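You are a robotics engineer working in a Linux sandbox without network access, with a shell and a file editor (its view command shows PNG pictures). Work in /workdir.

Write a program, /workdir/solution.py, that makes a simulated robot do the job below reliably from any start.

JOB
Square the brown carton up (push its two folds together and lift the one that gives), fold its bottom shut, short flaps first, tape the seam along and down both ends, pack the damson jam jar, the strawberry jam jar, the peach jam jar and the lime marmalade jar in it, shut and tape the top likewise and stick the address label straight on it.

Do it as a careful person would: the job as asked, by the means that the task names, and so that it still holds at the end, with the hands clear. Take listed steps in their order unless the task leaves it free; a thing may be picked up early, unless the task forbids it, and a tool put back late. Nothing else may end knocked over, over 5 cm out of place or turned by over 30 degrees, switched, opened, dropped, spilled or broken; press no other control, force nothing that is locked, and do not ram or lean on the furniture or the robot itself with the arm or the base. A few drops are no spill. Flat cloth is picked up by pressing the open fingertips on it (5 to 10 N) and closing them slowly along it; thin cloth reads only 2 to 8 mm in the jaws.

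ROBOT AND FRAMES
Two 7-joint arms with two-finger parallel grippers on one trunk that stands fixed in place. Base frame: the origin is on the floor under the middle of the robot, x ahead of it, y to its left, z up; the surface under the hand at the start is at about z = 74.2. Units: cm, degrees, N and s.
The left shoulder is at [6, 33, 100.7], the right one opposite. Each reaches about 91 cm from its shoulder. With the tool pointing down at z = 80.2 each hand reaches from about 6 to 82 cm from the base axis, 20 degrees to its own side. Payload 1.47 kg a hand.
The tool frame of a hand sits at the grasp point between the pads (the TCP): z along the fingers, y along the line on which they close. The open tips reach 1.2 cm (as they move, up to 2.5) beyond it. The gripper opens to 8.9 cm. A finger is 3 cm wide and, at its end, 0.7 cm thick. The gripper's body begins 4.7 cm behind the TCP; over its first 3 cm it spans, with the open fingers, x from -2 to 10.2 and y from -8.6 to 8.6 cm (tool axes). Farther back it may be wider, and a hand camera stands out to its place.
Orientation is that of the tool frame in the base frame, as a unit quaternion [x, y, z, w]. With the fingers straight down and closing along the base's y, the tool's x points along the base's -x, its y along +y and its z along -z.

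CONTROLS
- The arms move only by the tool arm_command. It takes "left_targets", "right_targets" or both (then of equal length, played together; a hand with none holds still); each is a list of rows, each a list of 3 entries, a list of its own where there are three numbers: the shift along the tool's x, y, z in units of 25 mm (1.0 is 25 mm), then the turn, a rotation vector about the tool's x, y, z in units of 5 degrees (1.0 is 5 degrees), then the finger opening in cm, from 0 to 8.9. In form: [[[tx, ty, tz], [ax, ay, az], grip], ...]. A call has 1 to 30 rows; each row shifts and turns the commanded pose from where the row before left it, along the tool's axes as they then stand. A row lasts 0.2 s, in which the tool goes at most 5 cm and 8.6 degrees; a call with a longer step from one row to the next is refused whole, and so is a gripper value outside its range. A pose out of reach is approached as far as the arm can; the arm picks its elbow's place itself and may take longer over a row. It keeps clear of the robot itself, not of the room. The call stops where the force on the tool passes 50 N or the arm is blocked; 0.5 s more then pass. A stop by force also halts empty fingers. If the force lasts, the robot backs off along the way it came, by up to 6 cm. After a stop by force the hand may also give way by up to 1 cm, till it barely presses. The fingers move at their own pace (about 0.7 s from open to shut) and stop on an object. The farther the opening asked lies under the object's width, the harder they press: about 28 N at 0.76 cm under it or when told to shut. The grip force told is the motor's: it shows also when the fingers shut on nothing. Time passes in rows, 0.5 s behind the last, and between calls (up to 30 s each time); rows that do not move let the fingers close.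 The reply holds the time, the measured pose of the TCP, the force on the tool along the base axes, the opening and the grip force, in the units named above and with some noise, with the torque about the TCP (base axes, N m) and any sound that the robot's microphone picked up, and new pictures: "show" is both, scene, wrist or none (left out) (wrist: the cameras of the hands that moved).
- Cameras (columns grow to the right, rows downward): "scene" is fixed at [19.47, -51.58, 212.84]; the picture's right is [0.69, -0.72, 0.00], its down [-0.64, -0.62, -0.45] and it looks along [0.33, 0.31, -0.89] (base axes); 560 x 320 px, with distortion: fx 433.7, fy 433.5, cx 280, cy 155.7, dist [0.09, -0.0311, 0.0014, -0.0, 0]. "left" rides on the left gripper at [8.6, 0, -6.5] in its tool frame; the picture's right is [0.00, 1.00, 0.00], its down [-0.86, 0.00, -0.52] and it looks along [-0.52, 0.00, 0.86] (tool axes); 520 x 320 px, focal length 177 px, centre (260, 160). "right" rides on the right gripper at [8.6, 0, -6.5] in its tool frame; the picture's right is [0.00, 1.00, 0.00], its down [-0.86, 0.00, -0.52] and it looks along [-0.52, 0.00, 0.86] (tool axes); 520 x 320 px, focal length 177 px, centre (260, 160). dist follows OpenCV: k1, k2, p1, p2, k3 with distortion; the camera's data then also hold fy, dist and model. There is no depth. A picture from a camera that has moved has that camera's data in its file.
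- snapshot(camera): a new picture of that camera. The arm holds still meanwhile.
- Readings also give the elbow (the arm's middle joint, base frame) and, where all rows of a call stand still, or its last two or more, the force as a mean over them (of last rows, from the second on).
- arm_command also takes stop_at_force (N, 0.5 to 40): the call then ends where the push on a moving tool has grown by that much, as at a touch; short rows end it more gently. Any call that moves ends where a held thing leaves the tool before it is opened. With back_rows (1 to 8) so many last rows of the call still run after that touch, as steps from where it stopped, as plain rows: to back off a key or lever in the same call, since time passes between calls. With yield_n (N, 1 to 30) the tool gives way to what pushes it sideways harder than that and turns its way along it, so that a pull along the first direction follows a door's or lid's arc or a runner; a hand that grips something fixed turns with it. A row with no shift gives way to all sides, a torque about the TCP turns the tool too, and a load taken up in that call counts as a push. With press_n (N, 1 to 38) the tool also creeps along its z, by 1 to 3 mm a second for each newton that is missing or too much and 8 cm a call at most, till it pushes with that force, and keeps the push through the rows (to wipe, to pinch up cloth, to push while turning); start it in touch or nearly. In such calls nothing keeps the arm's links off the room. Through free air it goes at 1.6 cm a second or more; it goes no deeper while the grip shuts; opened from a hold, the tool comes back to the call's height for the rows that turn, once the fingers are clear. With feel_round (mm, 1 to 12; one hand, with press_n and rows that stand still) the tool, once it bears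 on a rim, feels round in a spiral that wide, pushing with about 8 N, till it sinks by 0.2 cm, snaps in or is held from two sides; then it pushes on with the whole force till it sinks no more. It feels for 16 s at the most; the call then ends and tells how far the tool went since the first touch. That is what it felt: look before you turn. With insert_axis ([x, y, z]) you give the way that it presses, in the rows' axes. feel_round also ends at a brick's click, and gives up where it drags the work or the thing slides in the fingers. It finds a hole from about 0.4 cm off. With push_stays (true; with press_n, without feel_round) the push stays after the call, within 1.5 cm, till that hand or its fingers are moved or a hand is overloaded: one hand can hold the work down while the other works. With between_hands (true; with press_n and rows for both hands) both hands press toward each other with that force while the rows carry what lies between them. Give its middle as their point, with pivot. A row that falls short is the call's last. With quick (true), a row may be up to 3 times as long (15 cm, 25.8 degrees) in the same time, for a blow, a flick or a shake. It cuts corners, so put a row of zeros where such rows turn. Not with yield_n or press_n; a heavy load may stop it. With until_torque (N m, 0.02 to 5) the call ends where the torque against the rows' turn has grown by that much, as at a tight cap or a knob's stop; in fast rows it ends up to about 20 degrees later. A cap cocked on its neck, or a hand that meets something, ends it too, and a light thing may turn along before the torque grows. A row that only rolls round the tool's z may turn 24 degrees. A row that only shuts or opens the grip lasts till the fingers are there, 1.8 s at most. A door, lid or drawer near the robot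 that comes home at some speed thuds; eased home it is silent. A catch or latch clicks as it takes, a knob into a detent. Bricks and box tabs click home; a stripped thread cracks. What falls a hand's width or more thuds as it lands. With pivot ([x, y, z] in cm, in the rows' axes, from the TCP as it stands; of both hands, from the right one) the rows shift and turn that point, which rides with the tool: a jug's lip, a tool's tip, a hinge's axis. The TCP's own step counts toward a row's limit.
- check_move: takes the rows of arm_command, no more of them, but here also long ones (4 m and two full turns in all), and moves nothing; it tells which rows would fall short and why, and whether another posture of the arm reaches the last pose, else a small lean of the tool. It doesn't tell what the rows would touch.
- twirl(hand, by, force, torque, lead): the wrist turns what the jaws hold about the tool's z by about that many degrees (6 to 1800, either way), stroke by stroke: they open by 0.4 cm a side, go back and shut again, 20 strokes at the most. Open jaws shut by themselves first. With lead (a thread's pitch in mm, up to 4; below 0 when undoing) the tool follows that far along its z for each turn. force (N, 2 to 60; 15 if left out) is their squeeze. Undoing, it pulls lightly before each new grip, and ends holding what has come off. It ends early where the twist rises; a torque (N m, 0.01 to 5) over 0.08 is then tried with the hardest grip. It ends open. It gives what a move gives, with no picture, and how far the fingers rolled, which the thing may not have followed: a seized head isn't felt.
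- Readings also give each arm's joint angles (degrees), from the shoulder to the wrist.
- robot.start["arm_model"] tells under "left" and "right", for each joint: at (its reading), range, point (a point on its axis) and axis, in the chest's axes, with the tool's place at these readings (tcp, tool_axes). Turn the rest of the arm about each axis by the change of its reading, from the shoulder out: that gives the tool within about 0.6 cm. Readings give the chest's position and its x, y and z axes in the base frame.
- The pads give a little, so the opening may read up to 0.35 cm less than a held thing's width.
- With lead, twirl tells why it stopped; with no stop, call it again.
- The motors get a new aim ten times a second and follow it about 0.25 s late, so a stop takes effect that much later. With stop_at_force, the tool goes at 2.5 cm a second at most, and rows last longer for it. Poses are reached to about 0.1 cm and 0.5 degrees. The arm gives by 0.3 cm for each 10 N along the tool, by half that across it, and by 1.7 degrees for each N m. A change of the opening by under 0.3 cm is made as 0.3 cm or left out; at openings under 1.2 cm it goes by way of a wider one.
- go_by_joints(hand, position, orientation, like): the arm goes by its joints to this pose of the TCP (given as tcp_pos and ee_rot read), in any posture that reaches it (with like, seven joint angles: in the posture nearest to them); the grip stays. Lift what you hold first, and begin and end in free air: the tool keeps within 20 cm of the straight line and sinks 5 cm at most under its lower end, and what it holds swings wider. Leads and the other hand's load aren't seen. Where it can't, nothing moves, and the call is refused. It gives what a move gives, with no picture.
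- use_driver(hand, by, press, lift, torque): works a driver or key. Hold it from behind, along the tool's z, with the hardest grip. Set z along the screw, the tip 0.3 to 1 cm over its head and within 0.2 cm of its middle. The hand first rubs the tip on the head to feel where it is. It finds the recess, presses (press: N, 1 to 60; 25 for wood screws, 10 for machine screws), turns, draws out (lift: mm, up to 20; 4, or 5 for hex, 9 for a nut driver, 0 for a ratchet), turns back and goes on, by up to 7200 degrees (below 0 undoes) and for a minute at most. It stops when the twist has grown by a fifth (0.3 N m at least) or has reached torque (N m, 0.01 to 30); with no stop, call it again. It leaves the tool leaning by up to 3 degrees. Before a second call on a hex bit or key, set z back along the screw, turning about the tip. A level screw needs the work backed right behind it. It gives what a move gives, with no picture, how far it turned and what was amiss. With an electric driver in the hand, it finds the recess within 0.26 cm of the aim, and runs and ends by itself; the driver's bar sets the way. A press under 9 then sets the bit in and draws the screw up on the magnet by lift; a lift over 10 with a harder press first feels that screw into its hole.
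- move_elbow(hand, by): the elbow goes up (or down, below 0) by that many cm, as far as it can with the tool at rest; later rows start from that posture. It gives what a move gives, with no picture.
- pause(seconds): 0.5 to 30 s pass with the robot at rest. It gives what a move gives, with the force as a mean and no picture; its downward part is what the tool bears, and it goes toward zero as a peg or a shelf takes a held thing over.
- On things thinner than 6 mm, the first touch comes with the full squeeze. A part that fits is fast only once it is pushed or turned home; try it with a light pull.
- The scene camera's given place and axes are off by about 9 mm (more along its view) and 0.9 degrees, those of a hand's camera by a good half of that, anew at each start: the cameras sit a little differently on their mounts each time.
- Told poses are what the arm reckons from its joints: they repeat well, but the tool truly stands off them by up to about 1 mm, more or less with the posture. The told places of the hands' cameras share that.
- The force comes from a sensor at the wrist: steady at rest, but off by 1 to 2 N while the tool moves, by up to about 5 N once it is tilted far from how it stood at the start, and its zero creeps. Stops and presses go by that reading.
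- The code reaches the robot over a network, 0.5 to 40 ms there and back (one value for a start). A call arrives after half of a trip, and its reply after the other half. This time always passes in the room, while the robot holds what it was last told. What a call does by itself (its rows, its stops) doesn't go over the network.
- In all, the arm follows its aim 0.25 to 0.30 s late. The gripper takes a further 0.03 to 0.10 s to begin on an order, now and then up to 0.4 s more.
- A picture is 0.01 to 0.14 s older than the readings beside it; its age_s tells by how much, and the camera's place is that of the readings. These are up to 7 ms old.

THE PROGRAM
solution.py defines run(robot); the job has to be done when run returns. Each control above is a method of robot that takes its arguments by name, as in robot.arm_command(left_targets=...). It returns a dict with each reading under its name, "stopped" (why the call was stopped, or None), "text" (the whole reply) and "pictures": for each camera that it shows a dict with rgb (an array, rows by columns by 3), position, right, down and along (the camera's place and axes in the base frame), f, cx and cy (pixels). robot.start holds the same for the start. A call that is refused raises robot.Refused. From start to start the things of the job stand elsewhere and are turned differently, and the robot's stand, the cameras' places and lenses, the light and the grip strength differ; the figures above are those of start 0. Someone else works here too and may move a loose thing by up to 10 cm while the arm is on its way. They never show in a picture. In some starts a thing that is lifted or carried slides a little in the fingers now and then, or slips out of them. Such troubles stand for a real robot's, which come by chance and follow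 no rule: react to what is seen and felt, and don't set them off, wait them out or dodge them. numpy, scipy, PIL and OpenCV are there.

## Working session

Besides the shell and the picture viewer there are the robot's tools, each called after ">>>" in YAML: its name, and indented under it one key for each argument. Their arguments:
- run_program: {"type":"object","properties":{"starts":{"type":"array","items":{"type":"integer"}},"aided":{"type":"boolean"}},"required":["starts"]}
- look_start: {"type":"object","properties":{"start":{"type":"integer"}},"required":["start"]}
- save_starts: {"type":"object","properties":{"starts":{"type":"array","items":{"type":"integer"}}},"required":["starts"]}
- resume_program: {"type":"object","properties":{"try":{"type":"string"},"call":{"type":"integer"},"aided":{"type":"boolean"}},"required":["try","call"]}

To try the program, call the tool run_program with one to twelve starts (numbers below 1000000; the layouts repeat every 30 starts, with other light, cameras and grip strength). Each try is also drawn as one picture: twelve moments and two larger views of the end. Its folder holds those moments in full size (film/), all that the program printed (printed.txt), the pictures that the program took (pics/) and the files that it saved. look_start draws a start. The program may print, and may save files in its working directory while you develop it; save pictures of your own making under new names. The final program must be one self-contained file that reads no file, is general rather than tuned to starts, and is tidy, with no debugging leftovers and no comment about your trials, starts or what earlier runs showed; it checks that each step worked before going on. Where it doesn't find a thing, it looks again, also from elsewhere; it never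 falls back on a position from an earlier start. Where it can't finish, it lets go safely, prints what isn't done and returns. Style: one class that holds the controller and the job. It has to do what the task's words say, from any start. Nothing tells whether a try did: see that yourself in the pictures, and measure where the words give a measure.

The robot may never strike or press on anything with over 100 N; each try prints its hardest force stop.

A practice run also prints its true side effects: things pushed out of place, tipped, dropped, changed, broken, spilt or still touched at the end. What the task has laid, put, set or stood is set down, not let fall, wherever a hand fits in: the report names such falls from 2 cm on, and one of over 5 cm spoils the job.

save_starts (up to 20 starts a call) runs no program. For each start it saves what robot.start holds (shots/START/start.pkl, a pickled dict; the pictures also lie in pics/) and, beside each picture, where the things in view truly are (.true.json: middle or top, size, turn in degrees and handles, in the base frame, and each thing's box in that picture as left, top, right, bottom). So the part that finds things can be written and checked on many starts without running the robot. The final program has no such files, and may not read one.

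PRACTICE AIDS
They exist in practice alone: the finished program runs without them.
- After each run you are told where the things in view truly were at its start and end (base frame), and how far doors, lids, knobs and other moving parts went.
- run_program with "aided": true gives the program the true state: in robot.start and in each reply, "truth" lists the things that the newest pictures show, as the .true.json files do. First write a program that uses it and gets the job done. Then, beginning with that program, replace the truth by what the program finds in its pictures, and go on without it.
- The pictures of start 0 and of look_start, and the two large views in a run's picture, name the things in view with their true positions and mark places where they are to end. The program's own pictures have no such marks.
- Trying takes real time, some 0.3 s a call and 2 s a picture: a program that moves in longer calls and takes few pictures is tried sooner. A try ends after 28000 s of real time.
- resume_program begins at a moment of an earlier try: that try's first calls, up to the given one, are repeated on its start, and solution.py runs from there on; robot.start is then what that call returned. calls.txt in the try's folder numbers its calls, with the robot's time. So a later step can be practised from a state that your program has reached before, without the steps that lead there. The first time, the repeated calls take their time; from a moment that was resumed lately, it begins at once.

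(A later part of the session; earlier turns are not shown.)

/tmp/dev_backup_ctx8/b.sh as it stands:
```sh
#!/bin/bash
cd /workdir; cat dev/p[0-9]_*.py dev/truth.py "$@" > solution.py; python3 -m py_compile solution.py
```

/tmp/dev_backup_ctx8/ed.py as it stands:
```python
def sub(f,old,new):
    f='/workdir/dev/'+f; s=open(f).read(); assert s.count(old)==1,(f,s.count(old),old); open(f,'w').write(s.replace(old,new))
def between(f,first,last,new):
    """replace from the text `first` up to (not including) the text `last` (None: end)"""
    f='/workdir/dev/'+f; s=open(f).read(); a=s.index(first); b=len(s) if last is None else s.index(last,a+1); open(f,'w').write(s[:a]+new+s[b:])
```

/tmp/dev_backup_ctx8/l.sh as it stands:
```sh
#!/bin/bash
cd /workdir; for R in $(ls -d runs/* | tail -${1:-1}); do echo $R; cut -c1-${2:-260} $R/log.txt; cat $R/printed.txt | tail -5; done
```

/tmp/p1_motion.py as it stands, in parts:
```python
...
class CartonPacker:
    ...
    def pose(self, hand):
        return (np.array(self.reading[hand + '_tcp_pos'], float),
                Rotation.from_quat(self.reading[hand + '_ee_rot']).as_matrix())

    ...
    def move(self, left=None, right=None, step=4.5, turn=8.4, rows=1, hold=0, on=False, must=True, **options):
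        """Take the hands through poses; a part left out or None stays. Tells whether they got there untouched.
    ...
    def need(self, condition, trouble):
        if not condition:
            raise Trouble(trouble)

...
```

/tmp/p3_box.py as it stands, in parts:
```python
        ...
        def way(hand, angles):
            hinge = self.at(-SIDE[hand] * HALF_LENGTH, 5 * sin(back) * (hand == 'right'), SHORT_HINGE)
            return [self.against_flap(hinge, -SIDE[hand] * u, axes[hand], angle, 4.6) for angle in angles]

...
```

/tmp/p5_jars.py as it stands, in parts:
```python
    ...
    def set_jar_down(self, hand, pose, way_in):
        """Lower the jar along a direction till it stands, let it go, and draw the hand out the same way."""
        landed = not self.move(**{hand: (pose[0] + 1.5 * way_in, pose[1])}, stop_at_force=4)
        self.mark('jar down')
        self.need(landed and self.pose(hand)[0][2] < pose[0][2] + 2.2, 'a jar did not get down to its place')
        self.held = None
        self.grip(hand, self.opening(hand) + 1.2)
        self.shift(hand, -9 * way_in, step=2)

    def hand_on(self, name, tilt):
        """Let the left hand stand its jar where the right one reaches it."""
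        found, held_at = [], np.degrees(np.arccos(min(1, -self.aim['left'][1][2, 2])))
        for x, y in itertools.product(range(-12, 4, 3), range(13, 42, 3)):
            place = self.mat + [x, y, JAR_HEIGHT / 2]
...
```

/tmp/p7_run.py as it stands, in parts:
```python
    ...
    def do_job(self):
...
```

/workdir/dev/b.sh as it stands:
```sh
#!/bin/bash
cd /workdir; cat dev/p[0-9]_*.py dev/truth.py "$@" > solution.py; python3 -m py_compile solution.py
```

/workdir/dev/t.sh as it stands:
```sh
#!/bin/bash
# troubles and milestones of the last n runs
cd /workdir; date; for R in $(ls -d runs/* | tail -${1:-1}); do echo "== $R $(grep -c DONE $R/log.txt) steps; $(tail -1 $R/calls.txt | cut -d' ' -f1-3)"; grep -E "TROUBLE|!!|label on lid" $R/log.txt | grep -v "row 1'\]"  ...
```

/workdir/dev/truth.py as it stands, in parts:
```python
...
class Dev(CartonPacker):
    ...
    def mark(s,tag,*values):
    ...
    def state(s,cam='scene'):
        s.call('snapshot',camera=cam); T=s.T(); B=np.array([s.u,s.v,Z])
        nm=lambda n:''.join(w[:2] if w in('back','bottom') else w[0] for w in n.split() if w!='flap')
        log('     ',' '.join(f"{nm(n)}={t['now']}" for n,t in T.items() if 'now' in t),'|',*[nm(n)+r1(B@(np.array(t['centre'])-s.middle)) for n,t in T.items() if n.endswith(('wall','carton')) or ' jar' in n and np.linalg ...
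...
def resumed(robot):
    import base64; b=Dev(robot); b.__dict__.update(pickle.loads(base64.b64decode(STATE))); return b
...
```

```bash
cd /workdir && dev/t.sh 85; cat dev/l.sh; dev/l.sh 085_start211 330 400 | cut -c1-260
```

```text
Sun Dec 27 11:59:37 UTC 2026
== runs/067_start41 11 steps; 403 740.6 s
366 TROUBLE the right hand missed the near flap
  (+3 alike)
Stopped because the right hand missed the near flap. Not done: shutting and taping its top, sticking
== runs/067_start44 13 steps; 550 1036.5 s
  !! 469  ['right hand : row 7 (row 7: the arm would meet the other arm; short by 1.3 cm and 0.0 degrees)'] [[57, 43, -38, 100, 116, 54, -46], [-13, -45, 65, 148, 30, 7, 143]]
545 label on lid [-0.03 -0.02] -0.89
== runs/067_start46 11 steps; 965 1759.2 s
124 TROUBLE the tape gun hangs askew in the fingers
221 TROUBLE the tape does not lie along the seam and down both ends
235 TROUBLE the carton is not to be seen as it should stand
433 TROUBLE the fingers came down on the damson jam jar
588 TROUBLE the tape gun hangs askew in the fingers
807 TROUBLE the carton is not to be seen as it should stand
857 TROUBLE the tape gun hangs askew in the fingers
  !! 901 stopped in row 9 (left hand): the held thing left the tool [] [[-10, 47, 51, 112, -25, -7, 24], [0, -10, 11, 131, 17, 22, 128]]
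  !! 927  ["right hand : row 3 (row 3: the arm would meet the robot's body; short by 0.5 cm and 0.0 degrees)"] [[-13, 73, 64, 94, -21, 4, 21], [-31, -60, 92, 152, 20, 4, 173]]
960 TROUBLE the tape does not lie along the seam and down both ends
  (+9 alike)
Stopped because the tape does not lie along the seam and down both ends. Not done: shutting and tapi
== runs/067_start47 11 steps; 558 1024.9 s
293 TROUBLE the fingers missed the damson jam jar
388 TROUBLE the left hand missed the far flap
  !! 504  ['right hand : row 1 (row 1: the arm would meet the other arm; short by 0.3 cm and 1.0 degrees)'] [[38, 68, -30, 51, 95, 73, -33], [-55, -69, 89, 128, 37, 20, 159]]
553 TROUBLE the tape does not lie along the seam and down both ends
  (+23 alike)
Stopped because the tape does not lie along the seam and down both ends. Not done: shutting and tapi
== runs/068_start39 4 steps; 307 547.3 s
  !! 150  ['left hand : row 13 (row 13: the arm is stretched; short by 2.0 cm and 0.0 degrees)'] [[15, 77, 78, 26, 147, -49, -152], [-11, -13, 14, 123, 36, 32, 106]]
  !! 212 stopped (right hand): the force on the tool passed its limit at 50 N (the readings are from after the stop); t [] [[3, 59, 90, 61, 92, -31, -100], [-3, -47, 32, 141, 10, 25, 141]]
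212 TROUBLE hard stop
  !! 244  ['left hand : row 17 (row 17: the arm is stretched; short by 1.8 cm and 1.0 degrees)'] [[43, 65, 19, 26, -23, 46, 13], [-4, -13, 0, 102, 0, 90, -4]]
244 TROUBLE a hand could not reach its place
  !! 263  ['left hand : row 17 (row 17: the arm is stretched; short by 1.4 cm and 1.0 degrees)'] [[45, 67, 18, 23, -22, 46, 13], [-4, -13, 0, 102, 0, 90, -4]]
263 TROUBLE a hand could not reach its place
  !! 282  ['left hand : row 17 (row 17: the arm is stretched; short by 1.7 cm and 1.0 degrees)'] [[45, 70, 19, 18, -23, 49, 12], [-4, -13, 0, 102, 0, 91, -4]]
282 TROUBLE a hand could not reach its place
  !! 301  ['left hand : row 17 (row 17: the arm is stretched; short by 1.8 cm and 1.0 degrees)'] [[45, 68, 19, 21, -22, 48, 12], [-4, -13, 0, 102, 0, 90, -4]]
301 TROUBLE a hand could not reach its place
  (+2 alike)
Stopped because a hand could not reach its place. Not done: shutting and taping its bottom, turning 
== runs/068_start41 4 steps; 248 425.3 s
  !! 156  ['left hand : row 13 (row 13: the arm is stretched; short by 2.7 cm and 0.0 degrees)'] [[13, 79, 92, 27, 130, -52, -147], [-6, -7, 11, 119, 44, 29, 98]]
  !! 228 go_by_joints the robot refused a move (it found no way there; nothing moved)
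  !! 230  ['right hand : row 2 (row 2: the arm is stretched; short by 1.4 cm and 5.0 degrees)'] [[-8, -29, 2, 119, 1, 89, -6], [-20, 52, 95, 25, 109, -71, -54]]
230 TROUBLE a hand could not reach its place
  !! 231  ['right hand : row 2 (row 2: the arm is stretched; short by 0.7 cm and 2.0 degrees)'] [[-8, -29, 2, 119, 1, 89, -6], [-22, 56, 110, 28, 94, -77, -60]]
231 TROUBLE a hand could not reach its place
  !! 232  ['right hand : row 2 (row 2: the arm is stretched; short by 1.4 cm and 5.0 degrees)'] [[-8, -29, 2, 119, 1, 89, -6], [-24, 58, 113, 29, 91, -79, -64]]
232 TROUBLE a hand could not reach its place
  !! 233  ['right hand : row 2 (row 2: the arm is stretched; short by 0.7 cm and 2.0 degrees)'] [[-8, -29, 2, 119, 1, 89, -6], [-24, 59, 115, 29, 90, -81, -72]]
233 TROUBLE a hand could not reach its place
  !! 234  ['right hand : row 2 (row 2: the arm is stretched; short by 1.4 cm and 5.0 degrees)'] [[-8, -29, 2, 119, 1, 89, -6], [-24, 59, 115, 25, 90, -82, -79]]
234 TROUBLE a hand could not reach its place
Stopped because a hand could not reach its place. Not done: shutting and taping its bottom, turning 
== runs/068_start46 11 steps; 580 1088.2 s
  !! 149  ['left hand : row 14 (row 14: the arm is stretched; short by 1.1 cm and 0.0 degrees)'] [[14, 78, 79, 24, 144, -47, -150], [-7, -10, 14, 122, 51, 30, 91]]
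368 TROUBLE the carton is not to be seen as it should stand
  !! 563 go_by_joints the robot refused a move (it found no way there; nothing moved)
  !! 565  ['right hand : row 20 (row 20: joint 6 at its end (1 is at the shoulder); short by 0.7 cm and 2.0 degrees)'] [[-7, -29, 1, 118, 0, 90, -6], [143, -65, -79, 31, 100, -93, -144]]
565 TROUBLE a hand could not reach its place
  !! 566  ['right hand : row 1 (row 1: joint 6 at its end (1 is at the shoulder); short by 0.7 cm and 2.0 degrees)'] [[-7, -29, 1, 118, 0, 90, -6], [143, -66, -78, 29, 98, -94, -147]]
566 TROUBLE a hand could not reach its place
  !! 567  ['right hand : row 1 (row 1: joint 6 at its end (1 is at the shoulder); short by 1.3 cm and 5.0 degrees)'] [[-7, -29, 1, 118, 0, 90, -6], [143, -66, -78, 29, 98, -94, -147]]
567 TROUBLE a hand could not reach its place
  !! 568  ['right hand : row 1 (row 1: joint 6 at its end (1 is at the shoulder); short by 0.7 cm and 2.0 degrees)'] [[-7, -29, 1, 118, 0, 90, -6], [143, -66, -77, 30, 97, -94, -150]]
568 TROUBLE a hand could not reach its place
  !! 569  ['right hand : row 1 (row 1: joint 6 at its end (1 is at the shoulder); short by 0.9 cm and 3.0 degrees)'] [[-7, -29, 1, 118, 0, 90, -6], [142, -66, -78, 31, 98, -94, -151]]
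Stopped because a hand could not reach its place. Not done: shutting and taping its top, sticking th
== runs/068_start47 13 steps; 573 1075.2 s
  !! 156  ['left hand : row 14 (row 14: the arm is stretched; short by 1.1 cm and 0.0 degrees)'] [[13, 78, 79, 25, 144, -47, -150], [-8, -8, 16, 118, 32, 31, 110]]
319 TROUBLE the fingers missed the strawberry jam jar
568 label on lid [-0.23  0.1 ] -0.34
== runs/068_start48 13 steps; 615 1170.0 s
358 TROUBLE a jar did not get down to its place
610 label on lid [-0.23 -0.1 ] 0.34
  (+2 alike)
== runs/068_start51 13 steps; 579 1087.3 s
574 label on lid [-0.14 -0.16] 0.78
== runs/068_start52 11 steps; 512 939.7 s
  !! 154  ['left hand : row 14 (row 14: the arm is stretched; short by 1.8 cm and 0.0 degrees)'] [[12, 78, 80, 25, 142, -47, -149], [-4, -5, 13, 117, 45, 30, 97]]
  !! 259 go_by_joints the robot refused a move (it found no way there; nothing moved)
  !! 495  ['right hand : row 13 (row 13: the arm is stretched; short by 0.7 cm and 2.0 degrees)'] [[-7, -29, 1, 119, 1, 90, -6], [153, -62, -82, 25, 103, -84, -110]]
495 TROUBLE a hand could not reach its place
  !! 496  ['right hand : row 1 (row 1: the arm is stretched; short by 0.7 cm and 2.0 degrees)'] [[-7, -29, 1, 119, 1, 90, -6], [155, -62, -82, 21, 103, -85, -115]]
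496 TROUBLE a hand could not reach its place
  !! 497  ['right hand : row 1 (row 1: the arm is stretched; short by 1.3 cm and 5.0 degrees)'] [[-7, -29, 1, 119, 1, 90, -6], [155, -62, -82, 21, 103, -85, -115]]
497 TROUBLE a hand could not reach its place
  !! 498  ['right hand : row 1 (row 1: the arm is stretched; short by 1.1 cm and 4.0 degrees)'] [[-7, -29, 1, 119, 1, 90, -6], [156, -62, -84, 18, 104, -85, -117]]
498 TROUBLE a hand could not reach its place
  !! 499  ['right hand : row 1 (row 1: the arm is stretched; short by 1.0 cm and 3.0 degrees)'] [[-7, -29, 1, 119, 1, 90, -6], [154, -62, -84, 22, 105, -85, -117]]
499 TROUBLE a hand could not reach its place
Stopped because a hand could not reach its place. Not done: shutting and taping its top, sticking th
== runs/068_start53 13 steps; 558 1035.3 s
309 TROUBLE the fingers came down on the strawberry jam jar
  !! 486 go_by_joints the robot refused a move (it found no way there; nothing moved)
  !! 493  ['right hand : row 2 (row 2: joint 6, 7 at its end (1 is at the shoulder); short by 1.5 cm and 0.0 degrees)'] [[-7, -29, 1, 118, 1, 90, -6], [130, -52, -99, 53, 125, -94, -175]]
554 label on lid [-0.28 -0.2 ] -0.37
== runs/069_start52 0 steps; 491 907.0 s
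  !! 493 go_by_joints the robot refused a move (it found no way there; nothing moved)
  (+10 alike)
== runs/070_start52 0 steps; 516 958.4 s
  !! 493 go_by_joints the robot refused a move (it found no way there; nothing moved)
== runs/071_start39 13 steps; 533 1023.9 s
528 label on lid [-0.3   0.05] 0.69
== runs/071_start41 13 steps; 568 1094.6 s
  !! 490 go_by_joints the robot refused a move (it found no way there; nothing moved)
564 label on lid [-0.16 -0.13] 0.01
== runs/071_start46 13 steps; 578 1111.6 s
  !! 185 stopped (left hand): the arm was blocked [] [[-8, 52, 96, 76, 70, -35, -92], [-10, -49, 40, 140, 38, 22, 119]]
185 TROUBLE hard stop
  !! 187 stopped (right hand): the force on the tool passed its limit at 50 N (the readings are from after the stop); t [] [[-8, 35, 75, 85, 56, -8, -73], [-8, -48, 39, 142, 39, 20, 117]]
187 TROUBLE hard stop
  !! 189 stopped (left hand): the force on the tool passed its limit at 50 N (the readings are from after the stop); th [] [[-10, 8, 48, 99, 31, 29, -42], [-5, -46, 39, 141, 40, 21, 115]]
189 TROUBLE hard stop
  !! 489  ["right hand : row 2 (row 2: the arm would meet the robot's body; short by 0.5 cm and 0.0 degrees)"] [[2, 56, 45, 85, 60, 12, -37], [-37, -56, 90, 137, 176, 0, 9]]
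  !! 499 go_by_joints the robot refused a move (it found no way there; nothing moved)
574 label on lid [-0.1  -0.09] -0.22
== runs/071_start52 13 steps; 571 1090.8 s
  !! 157  ['left hand : row 14 (row 14: the arm is stretched; short by 2.1 cm and 0.0 degrees)'] [[12, 77, 78, 24, 145, -48, -151], [-4, -5, 13, 116, 43, 29, 98]]
566 label on lid [-0.19  0.11] 0.3
== runs/071_start54 13 steps; 584 1112.7 s
  !! 502 go_by_joints the robot refused a move (it found no way there; nothing moved)
580 label on lid [-0.32 -0.15] -2.19
== runs/071_start55 10 steps; 548 933.5 s
134 TROUBLE the tape gun hangs askew in the fingers
355 TROUBLE the fingers came down on the strawberry jam jar
439 TROUBLE the lime marmalade jar is not to be seen in the carton
465 TROUBLE the lime marmalade jar is not to be seen standing on the table
  (+3 alike)
Stopped because the lime marmalade jar is not to be seen standing on the table. Not done: packing th
== runs/071_start56 13 steps; 572 1090.0 s
  !! 488 go_by_joints the robot refused a move (it found no way there; nothing moved)
568 label on lid [-0.47  0.06] -1.12
== runs/071_start57 10 steps; 558 948.2 s
304 TROUBLE the fingers missed the damson jam jar
378 TROUBLE the fingers came down on the peach jam jar
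449 TROUBLE the lime marmalade jar is not to be seen in the carton
475 TROUBLE the lime marmalade jar is not to be seen standing on the table
  (+4 alike)
Stopped because the lime marmalade jar is not to be seen standing on the table. Not done: packing th
== runs/072_start119  steps; 560 1115.6 s
Stopped because the left hand missed the far flap. Not done: shutting and taping its top, sticking t
== runs/072_start120  steps; 572 1105.0 s
Stopped because the left hand missed the far flap. Not done: shutting and taping its top, sticking t
== runs/072_start133  steps; 552 1091.9 s
== runs/072_start140  steps; 550 1097.3 s
== runs/073_start119 13 steps; 587 1109.6 s
  !! 162  ['left hand : row 14 (row 14: the arm is stretched; short by 1.6 cm and 0.0 degrees)'] [[15, 78, 82, 27, 140, -47, -148], [-16, -14, 21, 124, 39, 33, 105]]
582 label on lid [-0.07 -0.15] -0.16
== runs/073_start120 13 steps; 599 1086.9 s
  !! 336 stopped in row 4 (left hand): the held thing left the tool [] [[-1, 0, 11, 131, 0, 48, 0], [-4, -13, 0, 102, 0, 90, -4]]
337 TROUBLE the peach jam jar slipped out of the fingers
594 label on lid [-0.12  0.12] -0.03
== runs/073_start121 13 steps; 543 1051.4 s
  !! 451  ["right hand : row 1 (row 1: the arm would meet the robot's body; short by 0.3 cm and 0.0 degrees)"] [[-15, 62, 65, 101, 48, -3, -35], [-28, -52, 83, 137, 174, -2, 5]]
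  !! 462 go_by_joints the robot refused a move (it found no way there; nothing moved)
  !! 474  ['right hand : row 2 (row 2: joint 6, 7 at its end (1 is at the shoulder); short by 0.9 cm and 0.0 degrees)'] [[-8, -29, 1, 119, 1, 90, -6], [118, -52, -92, 62, 124, -94, -175]]
539 label on lid [-0.23  0.06] 0.33
  (+2 alike)
== runs/073_start123 11 steps; 522 943.7 s
  !! 472  ["right hand : row 1 (row 1: the arm would meet the robot's body; short by 0.4 cm and 0.0 degrees)"] [[32, 44, 0, 87, 99, 34, -47], [-33, -55, 89, 140, 174, 2, 9]]
  !! 483 go_by_joints the robot refused a move (it found no way there; nothing moved)
  !! 490  ['right hand : row 27 (row 27: joint 6, 7 at its end (1 is at the shoulder); short by 0.8 cm and 3.0 degrees)'] [[-8, -29, 1, 118, 1, 90, -6], [124, -65, -87, 54, 108, -95, -175]]
490 TROUBLE a hand could not reach its place
  !! 491  ['right hand : row 1 (row 1: joint 6, 7 at its end (1 is at the shoulder); short by 1.9 cm and 0.0 degrees)'] [[-8, -29, 1, 118, 1, 90, -6], [124, -65, -86, 54, 108, -95, -174]]
492 TROUBLE a hand could not reach its place
  !! 493  ['right hand : row 1 (row 1: joint 6, 7 at its end (1 is at the shoulder); short by 1.8 cm and 0.0 degrees)'] [[-8, -29, 1, 118, 1, 90, -6], [124, -64, -86, 55, 108, -95, -175]]
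494 TROUBLE a hand could not reach its place
  !! 495  ['right hand : row 1 (row 1: joint 6, 7 at its end (1 is at the shoulder); short by 1.2 cm and 0.0 degrees)'] [[-8, -29, 1, 118, 1, 90, -6], [123, -63, -87, 55, 110, -95, -175]]
496 TROUBLE a hand could not reach its place
  !! 497  ['right hand : row 1 (row 1: joint 6, 7 at its end (1 is at the shoulder); short by 0.9 cm and 0.0 degrees)'] [[-8, -29, 1, 118, 1, 90, -6], [123, -62, -87, 56, 110, -95, -175]]
498 TROUBLE a hand could not reach its place
The hands may not be clear, because a hand could not reach its place.
== runs/073_start125 11 steps; 504 946.4 s
  !! 157  ['left hand : row 1 (row 1: the arm is stretched; short by 0.5 cm and 0.0 degrees)'] [[15, 87, 119, 30, 97, -55, -139], [-16, -14, 22, 124, 48, 31, 96]]
  !! 460  ["right hand : row 2 (row 2: the arm would meet the robot's body; short by 0.4 cm and 0.0 degrees)"] [[32, 45, 3, 85, 97, 32, -47], [-31, -55, 87, 142, 173, 0, 10]]
< truncated lines 179-270 >
... runs/076_start156 13 steps; 588 1121.1 s
  !! 503 go_by_joints the robot refused a move (it found no way there; nothing moved)
584 label on lid [-0.31  0.02] 0.81
== runs/076_start160 13 steps; 609 1120.8 s
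367 TROUBLE the lime marmalade jar is out of reach
604 label on lid [-0.02 -0.16] -0.42
  (+1 alike)
== runs/076_start162 13 steps; 603 1126.1 s
  !! 522 go_by_joints the robot refused a move (it found no way there; nothing moved)
599 label on lid [-0.19  0.11] 0.04
== runs/076_start164 13 steps; 576 1058.2 s
571 label on lid [-0.12  0.14] 0.27
== runs/076_start170 13 steps; 638 1200.0 s
381 TROUBLE the fingers missed the lime marmalade jar
  !! 414 stopped in row 4 (right hand): the held thing left the tool [] [[-7, -29, 1, 118, 0, 90, -6], [20, 38, 16, 78, -11, 64, 6]]
415 TROUBLE the lime marmalade jar slipped out of the fingers
  !! 555 go_by_joints the robot refused a move (it found no way there; nothing moved)
634 label on lid [-0.22  0.05] -0.33
== runs/076_start171 13 steps; 616 1157.8 s
311 TROUBLE the fingers missed the damson jam jar
  !! 536 go_by_joints the robot refused a move (it found no way there; nothing moved)
612 label on lid [-0.69  0.09] 2.62
== runs/076_start173 0 steps; 63 74.6 s
10 TROUBLE the packing mat is not to be seen
  (+4 alike)
Stopped because the packing mat is not to be seen. Not done: looking the table over, finding the jar
== runs/076_start178 13 steps; 807 1425.4 s
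  !! 140 stopped in row 14 (right hand): the held thing left the tool [] [[42, 42, 6, 88, 6, -2, -12], [-23, 15, 0, 87, 19, 52, 25]]
140 TROUBLE the tape gun slipped out of the fingers
  !! 155 stopped in row 2 (right hand): the force on the tool passed its limit at 52 N (the readings are from after the [] [[42, 42, 6, 87, 6, -2, -12], [15, 30, -32, 114, -48, 7, 85]]
155 TROUBLE hard stop
171 TROUBLE the fingers came down on the tape gun
  !! 292 go_by_joints the robot refused a move (it found no way there; nothing moved)
  !! 297 stopped in row 6 (left hand): the arm was blocked (hand on the other arm); the commanded pose is now the measu [] [[33, 26, 22, 90, 42, 28, -36], [0, -9, 3, 106, 0, 64, 7]]
297 TROUBLE hard stop
  !! 581 stopped in row 4 (right hand): the held thing left the tool [] [[-4, -29, 0, 118, 0, 90, -4], [13, 43, 12, 68, -8, 68, 4]]
581 TROUBLE the lime marmalade jar slipped out of the fingers
803 label on lid [-0.25 -0.08] -0.3
  (+4 alike)
== runs/080_start1008 13 steps; 626 1231.2 s
  !! 173 stopped in row 3 (left hand): the held thing left the tool [] [[43, 34, 6, 95, 16, 0, -14], [-25, -14, 23, 124, 47, 31, 97]]
414 TROUBLE the short flaps sprang back
  !! 501  ['left hand : row 13 (row 13: the arm is stretched; short by 2.7 cm and 0.0 degrees)'] [[15, 87, 99, 26, 126, -51, -156], [11, -11, -3, 134, 56, 15, 87]]
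  !! 543 go_by_joints the robot refused a move (it found no way there; nothing moved)
622 label on lid [-0.26 -0.28] -1.04
== runs/080_start1018 13 steps; 619 1180.7 s
451 TROUBLE the tape gun hangs askew in the fingers
614 label on lid [-0.19 -0.29] -0.12
== runs/080_start1038 13 steps; 579 1075.8 s
  !! 498 go_by_joints the robot refused a move (it found no way there; nothing moved)
575 label on lid [-0.33  0.15] -1.18
== runs/080_start173 13 steps; 575 1089.3 s
  !! 494 go_by_joints the robot refused a move (it found no way there; nothing moved)
571 label on lid [-0.13 -0.2 ] 0.27
== runs/080_start178 13 steps; 591 1122.9 s
369 TROUBLE a jar did not get down to its place
586 label on lid [-0.18 -0.13] -0.2
== runs/080_start183 13 steps; 564 1079.7 s
559 label on lid [-0.22  0.08] 0.03
== runs/081_start178 0 steps; 266 477.6 s
numpy._core._exceptions._UFuncOutputCastingError: Cannot cast ufunc 'multiply' output from dtype('fl
== runs/082_start3  steps; 
== runs/083_start181 13 steps; 594 1118.0 s
  !! 256 go_by_joints the robot refused a move (it found no way there; nothing moved)
  !! 267 stopped in row 3 (left hand): the arm was blocked (forearm on something outside); the commanded pose is now th [] [[17, 47, 19, 128, -16, -68, 2], [-111, 83, 73, 142, -4, 21, -84]]
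267 TROUBLE hard stop
340 TROUBLE the fingers missed the strawberry jam jar
  !! 514 go_by_joints the robot refused a move (it found no way there; nothing moved)
591 label on lid [-0.31 -0.13] -0.56
== runs/083_start189 7 steps; 428 710.7 s
  !! 317 stopped in row 4 (right hand): the held thing left the tool [] [[-7, -29, 1, 119, 0, 89, -6], [6, 12, 41, 110, -22, 40, 31]]
317 TROUBLE the damson jam jar slipped out of the fingers
345 TROUBLE the damson jam jar is not to be seen standing on the table
  (+3 alike)
Stopped because the damson jam jar is not to be seen standing on the table. Not done: packing the da
== runs/083_start193 13 steps; 577 1103.5 s
  !! 498 go_by_joints the robot refused a move (it found no way there; nothing moved)
573 label on lid [-0.26 -0.09] -0.49
== runs/083_start195 13 steps; 577 1096.5 s
  !! 323  ['left hand : row 2 (row 2: joint 5, 7 at its end (1 is at the shoulder); short by 3.4 cm and 0.0 degrees)'] [[100, 1, -54, 133, 174, 24, -175], [-7, -12, 14, 110, 1, 63, 7]]
572 label on lid [-0.44 -0.21] 0.81
== runs/083_start202 13 steps; 602 1140.6 s
  !! 514 go_by_joints the robot refused a move (it found no way there; nothing moved)
598 label on lid [-0.15  0.05] -0.84
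== runs/083_start204 13 steps; 597 1128.6 s
592 label on lid [-0.14  0.13] -0.21
== runs/083_start205 13 steps; 602 1142.8 s
597 label on lid [-0.15  0.19] 0.48
== runs/083_start206 13 steps; 585 1110.0 s
327 TROUBLE the fingers missed the strawberry jam jar
580 label on lid [-0.12 -0.56] -0.18
== runs/083_start207 13 steps; 594 1113.8 s
  !! 511 go_by_joints the robot refused a move (it found no way there; nothing moved)
590 label on lid [-0.08  0.09] 1.04
== runs/083_start209 13 steps; 1148 2127.9 s
151 TROUBLE the tape gun hangs askew in the fingers
769 TROUBLE the fingers missed the strawberry jam jar
899 TROUBLE the tape gun hangs askew in the fingers
1143 label on lid [-0.    0.14] 0.13
  (+18 alike)
== runs/084_start181 0 steps; 274 515.5 s
== runs/085_start211 10 steps; 396 719.7 s
350 TROUBLE a jar did not get down to its place
  (+6 alike)
The hands may not be clear, because a jar did not get down to its place.
== runs/085_start213 13 steps; 572 1091.4 s
  !! 489 go_by_joints the robot refused a move (it found no way there; nothing moved)
570 label on lid [-0.3  -0.09] -0.47
  (+2 alike)
== runs/085_start219 13 steps; 579 1079.5 s
  !! 199 stopped in row 28 (right hand): the held thing left the tool [] [[-7, -29, 1, 119, 0, 90, -6], [-36, 17, 1, 92, 7, 61, -35]]
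199 TROUBLE the tape gun slipped out of the fingers
  !! 280 go_by_joints the robot refused a move (it found no way there; nothing moved)
  !! 463  ['left hand : row 13 (row 13: the arm is stretched; short by 2.8 cm and 0.0 degrees)'] [[14, 93, 120, 32, 100, -56, -148], [-12, -10, 19, 131, 45, 19, 99]]
575 label on lid [-0.04 -0.12] -0.68
== runs/085_start224 13 steps; 576 1094.0 s
571 label on lid [-0.02 -0.13] -0.26
== runs/085_start225 13 steps; 567 1066.6 s
562 label on lid [-0.07 -0.24] -0.48
== runs/085_start230 13 steps; 593 1111.5 s
  !! 310 go_by_joints the robot refused a move (it found no way there; nothing moved)
589 label on lid [ 0.09 -0.25] 0.58
== runs/085_start238 13 steps; 588 1093.3 s
583 label on lid [ 0.05 -0.15] 0.02
== runs/085_start239 13 steps; 596 1106.6 s
  !! 512 go_by_joints the robot refused a move (it found no way there; nothing moved)
594 label on lid [-0.21 -0.11] -0.11
  (+2 alike)
#!/bin/bash
# l.sh RUN first last [width]: log lines of a range of calls
awk -v a=$2 -v b=$3 '{n=$1; if($1=="!!") n=$2} n~/^[0-9]+$/{p=(n>=a&&n<=b)} p' /workdir/runs/$1/log.txt | sed -E 's/; the commanded pose is now the measured one//' | cut -c1-${4:-200}
332 jar gripped L[-53.8,28.1,31.5] F[0.3,-0.1,0.0] w8.9 [-7,-29,1,119,0,90,-6] R[-30.1,8.9,-2.8] F[-0.4,0.7,0.1] w4.9 [9,35,40,109,-31,46,21]
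334 over carton L[-53.8,28.1,31.5] F[0.4,0.0,-0.2] w8.9 [-7,-29,1,119,0,90,-6] R[-0.3,-2.8,17.0] F[-0.1,0.2,-1.4] w4.9 [-27,25,43,87,-7,80,-33]
335 jar down L[-53.8,28.1,31.5] F[0.4,0.1,-0.1] w8.9 [-7,-29,1,119,0,90,-6] R[-4.4,-2.8,-1.6] F[-0.0,0.4,-0.1] w4.9 [-23,32,38,109,-12,51,-29]
      baw=91.4 lbo=89.6 lw=88.6 lt=-0.6 bat=-33.5 rbo=89.7 ft=-27.2 rw=88.6 rt=-1.5 | bc[-0.3,7.1,-0.3] djj[-4.7,2.9,-1.2] pjj[-4.3,-2.8,-0.9] baw[-0.0,-7.2,-0.3] lw[-10.4,-0.0,-0.3] rw[10.1,-0.1,-0.3
341 carton fit upright [ 60.56 -20.18 -40.33  -0.04   1.37 -31.61 -27.55] 0.95
      true [60.5,-20.1,78.9] -40.8 wall 88.6
341 lid strawberry jam jar [4.8 2.8] 0.86
341 lid peach jam jar [-4.8 -2.6] 0.77
341 lid damson jam jar [-4.4  3. ] 0.73
341 DONE packing the peach jam jar L[-53.6,28.2,31.5] F[0.3,-0.2,-0.1] w8.9 [-7,-29,1,119,0,90,-6] R[-5.1,-4.4,30.9] F[-0.4,0.2,-0.3] w8.9 [-30,-14,41,109,7,65,9]
343 fit lime marmalade jar [57.    4.93] 0.88
346 jar gripped L[-53.6,28.2,31.5] F[-0.1,-0.1,0.0] w8.9 [-7,-29,1,119,0,90,-6] R[-18.9,16.8,-2.7] F[-0.2,0.4,0.0] w5.0 [6,53,42,81,-38,60,50]
348 over carton L[-53.6,28.2,31.5] F[0.1,-0.2,-0.1] w8.9 [-7,-29,1,119,0,90,-6] R[0.4,-3.0,17.0] F[-0.3,0.3,-1.8] w4.2 [-41,13,61,107,-25,62,-19]
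349 jar down L[-53.6,28.2,31.5] F[0.2,-0.1,0.0] w8.9 [-7,-29,1,119,0,90,-6] R[3.8,-2.8,0.7] F[0.0,0.4,0.6] w4.2 [-30,32,46,111,-46,47,-6]
      baw=91.4 rw=88.6 bat=-33.5 rt=-1.5 fbo=90.0 lbo=89.6 ft=-27.2 lw=88.6 lt=-1.5 | bc[-0.1,7.2,-0.3] lmj[4.2,-2.7,-1.0] baw[0.0,-7.2,-0.3] rw[10.1,-0.1,-0.3] lw[-10.2,0.1,-0.3] None
350 TROUBLE a jar did not get down to its place L[-53.6,28.2,31.5] F[0.2,-0.1,0.0] w8.9 [-7,-29,1,119,0,90,-6] R[3.8,-2.8,0.7] F[0.0,0.4,0.6] w4.2 [-30,32,46,111,-46,47,-6]
355 carton fit upright [ 60.61 -20.1  -40.87  -0.39   1.34 -31.59 -27.55] 0.95
      true [60.5,-20.1,78.9] -40.8 wall 88.6
355 lid strawberry jam jar [4.6 2.6] 0.86
355 lid peach jam jar [-4.4 -2.2] 0.78
355 lid damson jam jar [-4.6  2.8] 0.73
356 over carton L[-53.8,27.6,31.5] F[0.2,-0.1,0.2] w8.9 [-7,-29,1,119,0,90,-6] R[0.4,-2.8,17.0] F[-0.3,0.0,-1.6] w4.2 [-44,16,66,106,-29,64,-16]
357 jar down L[-53.9,27.6,31.5] F[0.2,-0.2,-0.1] w8.9 [-7,-29,1,119,0,90,-6] R[3.9,-2.8,0.7] F[-0.1,0.2,0.4] w4.2 [-32,34,49,110,-49,48,-4]
      baw=91.4 rw=88.6 bat=-33.5 rbo=89.7 rt=-1.5 babo=90.0 fbo=90.0 ft=-27.2 lbo=89.6 | bc[-0.2,7.1,-0.3] djj[-4.6,2.8,-1.2] sjj[4.7,2.8,-1.2] pjj[-4.8,-2.9,-1.2] lmj[4.2,-2.7,-0.9] baw[0.1,-7.3,-0.3
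358 TROUBLE a jar did not get down to its place L[-53.9,27.6,31.5] F[0.2,-0.2,-0.1] w8.9 [-7,-29,1,119,0,90,-6] R[3.9,-2.8,0.7] F[-0.1,0.2,0.4] w4.2 [-32,34,49,110,-49,48,-4]
363 carton fit upright [ 60.56 -20.15 -40.54  -0.11   1.31 -31.62 -27.56] 0.95
      true [60.5,-20.1,78.9] -40.8 wall 88.6
363 lid strawberry jam jar [4.6 2.6] 0.86
363 lid peach jam jar [-4.2 -2.2] 0.78
363 lid damson jam jar [-4.6  3. ] 0.74
364 over carton L[-53.7,28.0,31.5] F[0.1,-0.0,0.1] w8.9 [-7,-29,1,119,0,90,-6] R[0.4,-2.9,16.9] F[-0.6,0.3,-1.3] w4.2 [-47,18,70,106,-31,64,-15]
365 jar down L[-53.7,28.0,31.5] F[-0.1,-0.2,0.0] w8.9 [-7,-29,1,119,0,90,-6] R[4.0,-3.0,0.8] F[-0.5,0.4,0.6] w4.2 [-35,35,52,111,-51,49,-4]
      baw=91.4 rw=88.6 bat=-33.5 rt=-1.5 rbo=89.7 babo=90.0 fbo=90.0 lbo=89.6 ft=-27.2 | bc[-0.2,7.2,-0.3] djj[-4.5,2.9,-1.2] sjj[4.7,2.8,-1.2] pjj[-4.8,-2.8,-1.2] lmj[4.4,-2.9,-0.9] baw[0.1,-7.2,-0.3
366 TROUBLE a jar did not get down to its place L[-53.7,28.0,31.5] F[-0.1,-0.2,0.0] w8.9 [-7,-29,1,119,0,90,-6] R[4.0,-3.0,0.8] F[-0.5,0.4,0.6] w4.2 [-35,35,52,111,-51,49,-4]
371 carton fit upright [ 60.59 -20.18 -40.47   0.29   1.27 -31.59 -27.53] 0.95
      true [60.5,-20.1,78.9] -40.8 wall 88.6
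371 lid strawberry jam jar [4.6 2.6] 0.86
371 lid peach jam jar [-4.2 -2.2] 0.79
371 lid damson jam jar [-4.4  3. ] 0.74
372 over carton L[-53.7,28.1,31.5] F[0.2,-0.2,0.0] w8.9 [-7,-29,1,119,0,90,-6] R[0.5,-2.9,17.0] F[-0.1,0.0,-1.6] w4.2 [-101,-17,110,107,7,58,-42]
373 jar down L[-53.7,28.1,31.5] F[0.2,-0.1,0.0] w8.9 [-7,-29,1,119,0,90,-6] R[3.9,-2.9,0.7] F[-0.6,0.2,0.8] w4.2 [-121,-35,129,113,27,38,-55]
      baw=91.4 rw=88.6 bat=-33.5 rbo=89.7 rt=-1.5 babo=90.0 fbo=90.0 lbo=89.7 ft=-27.2 | bc[-0.2,7.2,-0.3] djj[-4.6,2.9,-1.2] sjj[4.7,2.8,-1.2] pjj[-4.8,-2.8,-1.2] lmj[4.2,-2.8,-0.9] baw[0.0,-7.2,-0.3
374 TROUBLE a jar did not get down to its place L[-53.7,28.1,31.5] F[0.2,-0.1,0.0] w8.9 [-7,-29,1,119,0,90,-6] R[3.9,-2.9,0.7] F[-0.6,0.2,0.8] w4.2 [-121,-35,129,113,27,38,-55]
379 carton fit upright [ 60.55 -20.1  -40.72  -0.26   1.46 -31.58 -27.54] 0.95
      true [60.5,-20.1,78.9] -40.8 wall 88.6
379 lid strawberry jam jar [4.6 2.6] 0.86
379 lid peach jam jar [-4.2 -2.2] 0.77
379 lid damson jam jar [-4.6  2.8] 0.74
380 over carton L[-53.7,27.8,31.5] F[0.4,0.0,-0.2] w8.9 [-7,-29,1,119,0,90,-6] R[0.4,-2.8,17.0] F[-0.7,0.1,-1.7] w4.2 [-100,-18,108,108,9,58,-42]
381 jar down L[-53.7,27.8,31.5] F[0.1,-0.0,-0.1] w8.9 [-7,-29,1,119,0,90,-6] R[3.8,-2.9,0.7] F[-0.7,-0.3,0.6] w4.2 [-120,-35,128,113,28,38,-56]
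      baw=91.4 rw=88.6 bat=-33.5 babo=90.0 rbo=89.7 rt=-1.5 fbo=90.0 lbo=89.7 ft=-27.2 | bc[-0.1,7.1,-0.3] djj[-4.5,2.9,-1.2] sjj[4.8,2.8,-1.2] pjj[-4.7,-2.9,-1.2] lmj[4.2,-2.8,-0.9] baw[0.1,-7.3,-0.3
382 TROUBLE a jar did not get down to its place L[-53.7,27.8,31.5] F[0.1,-0.0,-0.1] w8.9 [-7,-29,1,119,0,90,-6] R[3.8,-2.9,0.7] F[-0.7,-0.3,0.6] w4.2 [-120,-35,128,113,28,38,-56]
385 jar down L[-53.7,27.8,31.5] F[0.3,-0.2,-0.1] w8.9 [-7,-29,1,119,0,90,-6] R[-19.0,16.7,-0.4] F[-0.1,0.2,0.2] w4.2 [-108,-55,128,80,44,66,7]
      lw=88.6 lt=-1.4 ft=-27.2 lbo=89.7 fbo=90.0 babo=90.0 baw=91.4 | bc[-0.1,7.1,-0.3] djj[-4.5,2.9,-1.2] sjj[4.8,2.8,-1.2] pjj[-4.7,-2.9,-1.2] lw[-10.2,-0.1,-0.3] baw[0.1,-7.3,-0.3] -41.0
386 TROUBLE a jar did not get down to its place L[-53.7,27.8,31.5] F[0.3,-0.2,-0.1] w8.9 [-7,-29,1,119,0,90,-6] R[-19.0,16.7,-0.4] F[-0.1,0.2,0.2] w4.2 [-108,-55,128,80,44,66,7]
391 jar down L[-53.7,27.8,31.5] F[0.2,-0.1,0.0] w8.9 [-7,-29,1,119,0,90,-6] R[-19.0,16.7,-0.4] F[0.0,0.0,-0.1] w4.2 [-108,-55,127,80,45,66,6]
      lw=88.6 lt=-1.4 ft=-27.2 lbo=89.7 fbo=90.0 babo=90.0 baw=91.4 | bc[-0.1,7.1,-0.3] djj[-4.5,2.9,-1.2] sjj[4.8,2.8,-1.2] pjj[-4.7,-2.9,-1.2] lw[-10.2,-0.1,-0.3] baw[0.1,-7.3,-0.3] -41.0
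392 TROUBLE a jar did not get down to its place L[-53.7,27.8,31.5] F[0.2,-0.1,0.0] w8.9 [-7,-29,1,119,0,90,-6] R[-19.0,16.7,-0.4] F[0.0,0.0,-0.1] w4.2 [-108,-55,127,80,45,66,6]
      lt=-1.4 ft=-27.2 lw=88.6 lbo=89.7 bat=-33.5 fbo=90.0 rt=-1.5 | bc[-0.1,7.1,-0.3] djj[-4.5,2.9,-1.2] sjj[4.8,2.8,-1.2] pjj[-4.7,-2.9,-1.2] lw[-10.2,-0.1,-0.3] -41.0grep: runs/072_start119/log.txt: No such file or directory
grep: runs/072_start119/log.txt: No such file or directory
grep: runs/072_start120/log.txt: No such file or directory
grep: runs/072_start120/log.txt: No such file or directory
grep: runs/072_start133/log.txt: No such file or directory
grep: runs/072_start133/log.txt: No such file or directory
grep: runs/072_start140/log.txt: No such file or directory
grep: runs/072_start140/log.txt: No such file or directory
grep: runs/082_start3/log.txt: No such file or directory
tail: cannot open 'runs/082_start3/calls.txt' for reading: No such file or directory
grep: runs/082_start3/log.txt: No such file or directory
tail: cannot open 'runs/082_start3/printed.txt' for reading: No such file or directory
```

View /workdir/runs/085_start211/film.png

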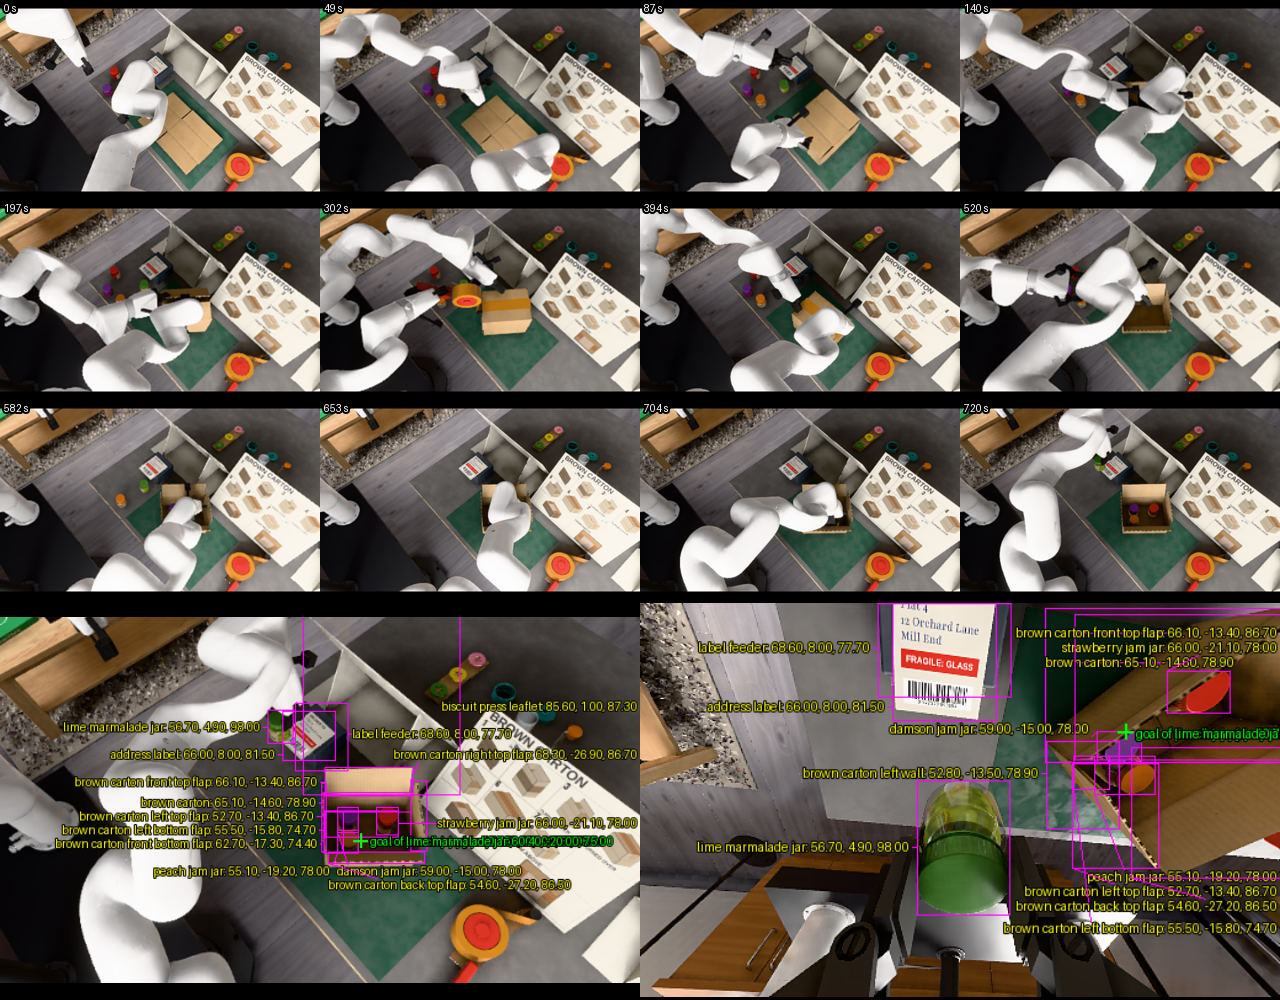

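```bash
cd /workdir && dev/l.sh 068_start48 354 358 230 | grep -v '^  *[a-z]*=' | cut -c1-30,75-200; dev/l.sh 080_start178 365 369 230 | cut -c1-30,75-250; cat dev/t.sh; grep -h "TROUBLE" runs/083_start209/log.txt | cut -c1-80
```

```text
354 jar gripped L[-64.8,22.3,390,-5] R[-25.3,10.9,-2.8] F[-1.2,-0.8,-0.5] w5.0 [19,33,15,103,-12,44,-21]
356 over carton L[-64.8,22.3,30,-5] R[-0.4,-2.9,16.9] F[-0.6,-0.7,-1.8] w5.0 [-6,17,6,91,7,78,-41]
357 jar down L[-64.8,22.3,30.7] R[-3.1,-2.8,4.4] F[-0.4,-0.3,-1.0] w5.0 [-4,20,7,107,8,58,-41]
358 TROUBLE a jar did not get 0.0,0.0] w6.2 [-5,-29,0,118,0,90,-5] R[-3.1,-2.8,4.4] F[-0.4,-0.3,-1.0] w5.0 [-4,20,7,107,8,58,-41]
365 jar gripped L[-68.2,21.1,390,-4] R[-25.2,17.9,-2.8] F[0.1,-0.6,-1.0] w4.9 [20,48,15,76,-14,56,-22]
367 over carton L[-68.1,21.1,390,-4] R[0.5,-2.9,17.0] F[0.1,-1.2,-3.0] w4.9 [0,10,5,102,-12,60,-28]
368 jar down L[-68.1,21.1,30.74] R[3.3,-2.9,3.2] F[0.5,-0.9,-3.3] w4.1 [-1,23,2,109,-16,41,-25]
      bat=-33.5 baw=90.4 rt=-10.0 lt=-1.3 | bc[-0.1,7.3,-0.3] djj[-4.4,2.9,-1.2] sjj[4.9,3.2,-1.2] pjj[3.5,-2.5,2.1] baw[-0.1,-7.1,-0.3] rw[10.1,0.0,-0.3] -52.0
369 TROUBLE a jar did not get .3,-0.6] w6.1 [-3,-29,-1,119,0,90,-4] R[3.3,-2.9,3.2] F[0.5,-0.9,-3.3] w4.1 [-1,23,2,109,-16,41,-25]
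#!/bin/bash
# troubles and milestones of the last n runs
cd /workdir; date; for R in $(ls -d runs/* | tail -${1:-1}); do echo "== $R $(grep -c DONE $R/log.txt) steps; $(tail -1 $R/calls.txt | cut -d' ' -f1-3)"; grep -E "TROUBLE|!!|label on lid" $R/log.txt | grep -v "row 1'\]" | sed -E 's/ L\[.*//; s/; the commanded pose is now the measured one//; s/out of reach, approached as far as the arm can//' | awk '{k=$0; gsub(/[-0-9.]+/,"",k); if (k!=p) print; else n++; p=k} END{if(n)print "  (+" n " alike)"}' | cut -c1-${2:-200} | head -${3:-12}; tail -1 $R/printed.txt | cut -c1-100; done
151 TROUBLE the tape gun hangs askew in the fingers L[-5.0,-0.3,5.9] F[0.1,-0.0,
179 TROUBLE the tape gun hangs askew in the fingers L[-5.0,-0.2,5.9] F[-0.1,0.0,
207 TROUBLE the tape gun hangs askew in the fingers L[-5.0,-0.3,5.9] F[0.0,0.0,1
235 TROUBLE the tape gun hangs askew in the fingers L[-5.0,-0.3,5.9] F[-0.2,0.2,
263 TROUBLE the tape gun hangs askew in the fingers L[-5.0,-0.3,5.9] F[-0.1,0.3,
263 TROUBLE the tape gun hangs askew in the fingers L[-5.0,-0.3,5.9] F[-0.1,0.3,
312 TROUBLE the tape gun hangs askew in the fingers L[-4.9,-0.1,5.9] F[0.5,0.5,1
340 TROUBLE the tape gun hangs askew in the fingers L[-4.7,-0.2,5.9] F[-1.5,0.6,
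368 TROUBLE the tape gun hangs askew in the fingers L[-4.9,-0.1,5.9] F[-0.8,0.5,
396 TROUBLE the tape gun hangs askew in the fingers L[-4.9,-0.1,5.9] F[-0.0,0.9,
424 TROUBLE the tape gun hangs askew in the fingers L[-4.9,-0.1,5.9] F[-0.4,0.9,
424 TROUBLE the tape gun hangs askew in the fingers L[-4.9,-0.1,5.9] F[-0.4,0.9,
473 TROUBLE the tape gun hangs askew in the fingers L[-4.8,-0.1,5.9] F[0.7,1.2,1
501 TROUBLE the tape gun hangs askew in the fingers L[-4.8,-0.0,5.9] F[-0.1,1.1,
529 TROUBLE the tape gun hangs askew in the fingers L[-4.9,-0.1,5.9] F[-0.0,1.3,
557 TROUBLE the tape gun hangs askew in the fingers L[-4.8,-0.1,5.9] F[-0.2,1.0,
769 TROUBLE the fingers missed the strawberry jam jar L[-57.3,27.2,31.4] F[0.5,1
899 TROUBLE the tape gun hangs askew in the fingers L[-5.1,-0.1,5.6] F[-0.7,0.8,
927 TROUBLE the tape gun hangs askew in the fingers L[-5.1,-0.1,5.6] F[-0.2,0.7,
955 TROUBLE the tape gun hangs askew in the fingers L[-5.2,-0.2,5.6] F[0.5,0.5,1
983 TROUBLE the tape gun hangs askew in the fingers L[-5.1,-0.1,5.6] F[-0.6,0.9,
```

```bash
cd /workdir && cat > /tmp/e.py <<'E'
exec(open('/workdir/dev/ed.py').read())
sub('p5_jars.py','''        """Lower the jar along a direction till it stands, let it go, and draw the hand out the same way."""
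        landed = not self.move(**{hand: (pose[0] + 1.5 * way_in, pose[1])}, stop_at_force=4)
        self.mark('jar down')
        self.need(landed and self.pose(hand)[0][2] < pose[0][2] + 2.2, 'a jar did not get down to its place')
''','''        """Lower the jar along a direction till it stands, let it go, and draw the hand out the same way.

        A jar that has slid in the fingers lands early; a second touch tells that from a mere jolt.
        """
        for _ in range(2):
            landed = not self.move(**{hand: (pose[0] + 1.5 * way_in, pose[1])}, stop_at_force=4)
            early = self.pose(hand)[0][2] - pose[0][2]
            self.mark('jar down')
            if early < 1:
                break
        self.need(landed and early < 4, 'a jar did not get down to its place')
''')
E
python3 /tmp/e.py; cat dev/r.sh; cat dev/x2.py; sed -n 1,200p dev/truth.py | grep -n "def resumed" -A25
```

```text
#!/bin/bash
# r.sh try call xN.py : build for resume_program with the packer's state after that call
cd /workdir; python3 - "$1" "$2" > /tmp/state.py <<'P'
import pickle,sys,base64
f=open(f'/workdir/runs/{sys.argv[1]}/states.pkl','rb')
while True:
    n,d=pickle.load(f)
    if n==int(sys.argv[2]): break
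print('STATE=%r'%base64.b64encode(pickle.dumps(d)))
P
dev/b.sh /tmp/state.py $3
def run(robot):
    b=resumed(robot)
    def job():
        pose=b.clamping(b.at(0,-2.5,1.5)+28*Z,b.u,ROLL,HALF_LENGTH+CARD+8)['left']
        for name,off in (('same',0),('same',0),('same',0),('up',2*Z),('x',2*X),('y',2*Y),('down',-2*Z),('-x',-2*X),('same',0)):
            try:
                b.go_by_joints('left',moved(pose,off),ELBOW_WIDE['left']); b.mark('ok '+name); b.rest('left')
            except Refusal: b.mark('refused '+name)
    guarded(b,job)
56:def resumed(robot):
57-    import base64; b=Dev(robot); b.__dict__.update(pickle.loads(base64.b64decode(STATE))); return b
58-def guarded(b,job):
59-    try: job()
60-    except Trouble as e: log('GAVE UP',repr(e))
61-    b.state()
```

```bash
cd /workdir && cat > dev/x2.py <<'E'
def run(robot):
    b=resumed(robot); b.peek=('jar down','shut','cut','laid')
    steps=b.steps(); b.steps=lambda: steps[10:]
    b.do_job(); b.state()
E
dev/r.sh 085_start211 348 dev/x2.py
```

```text
(no output)
```

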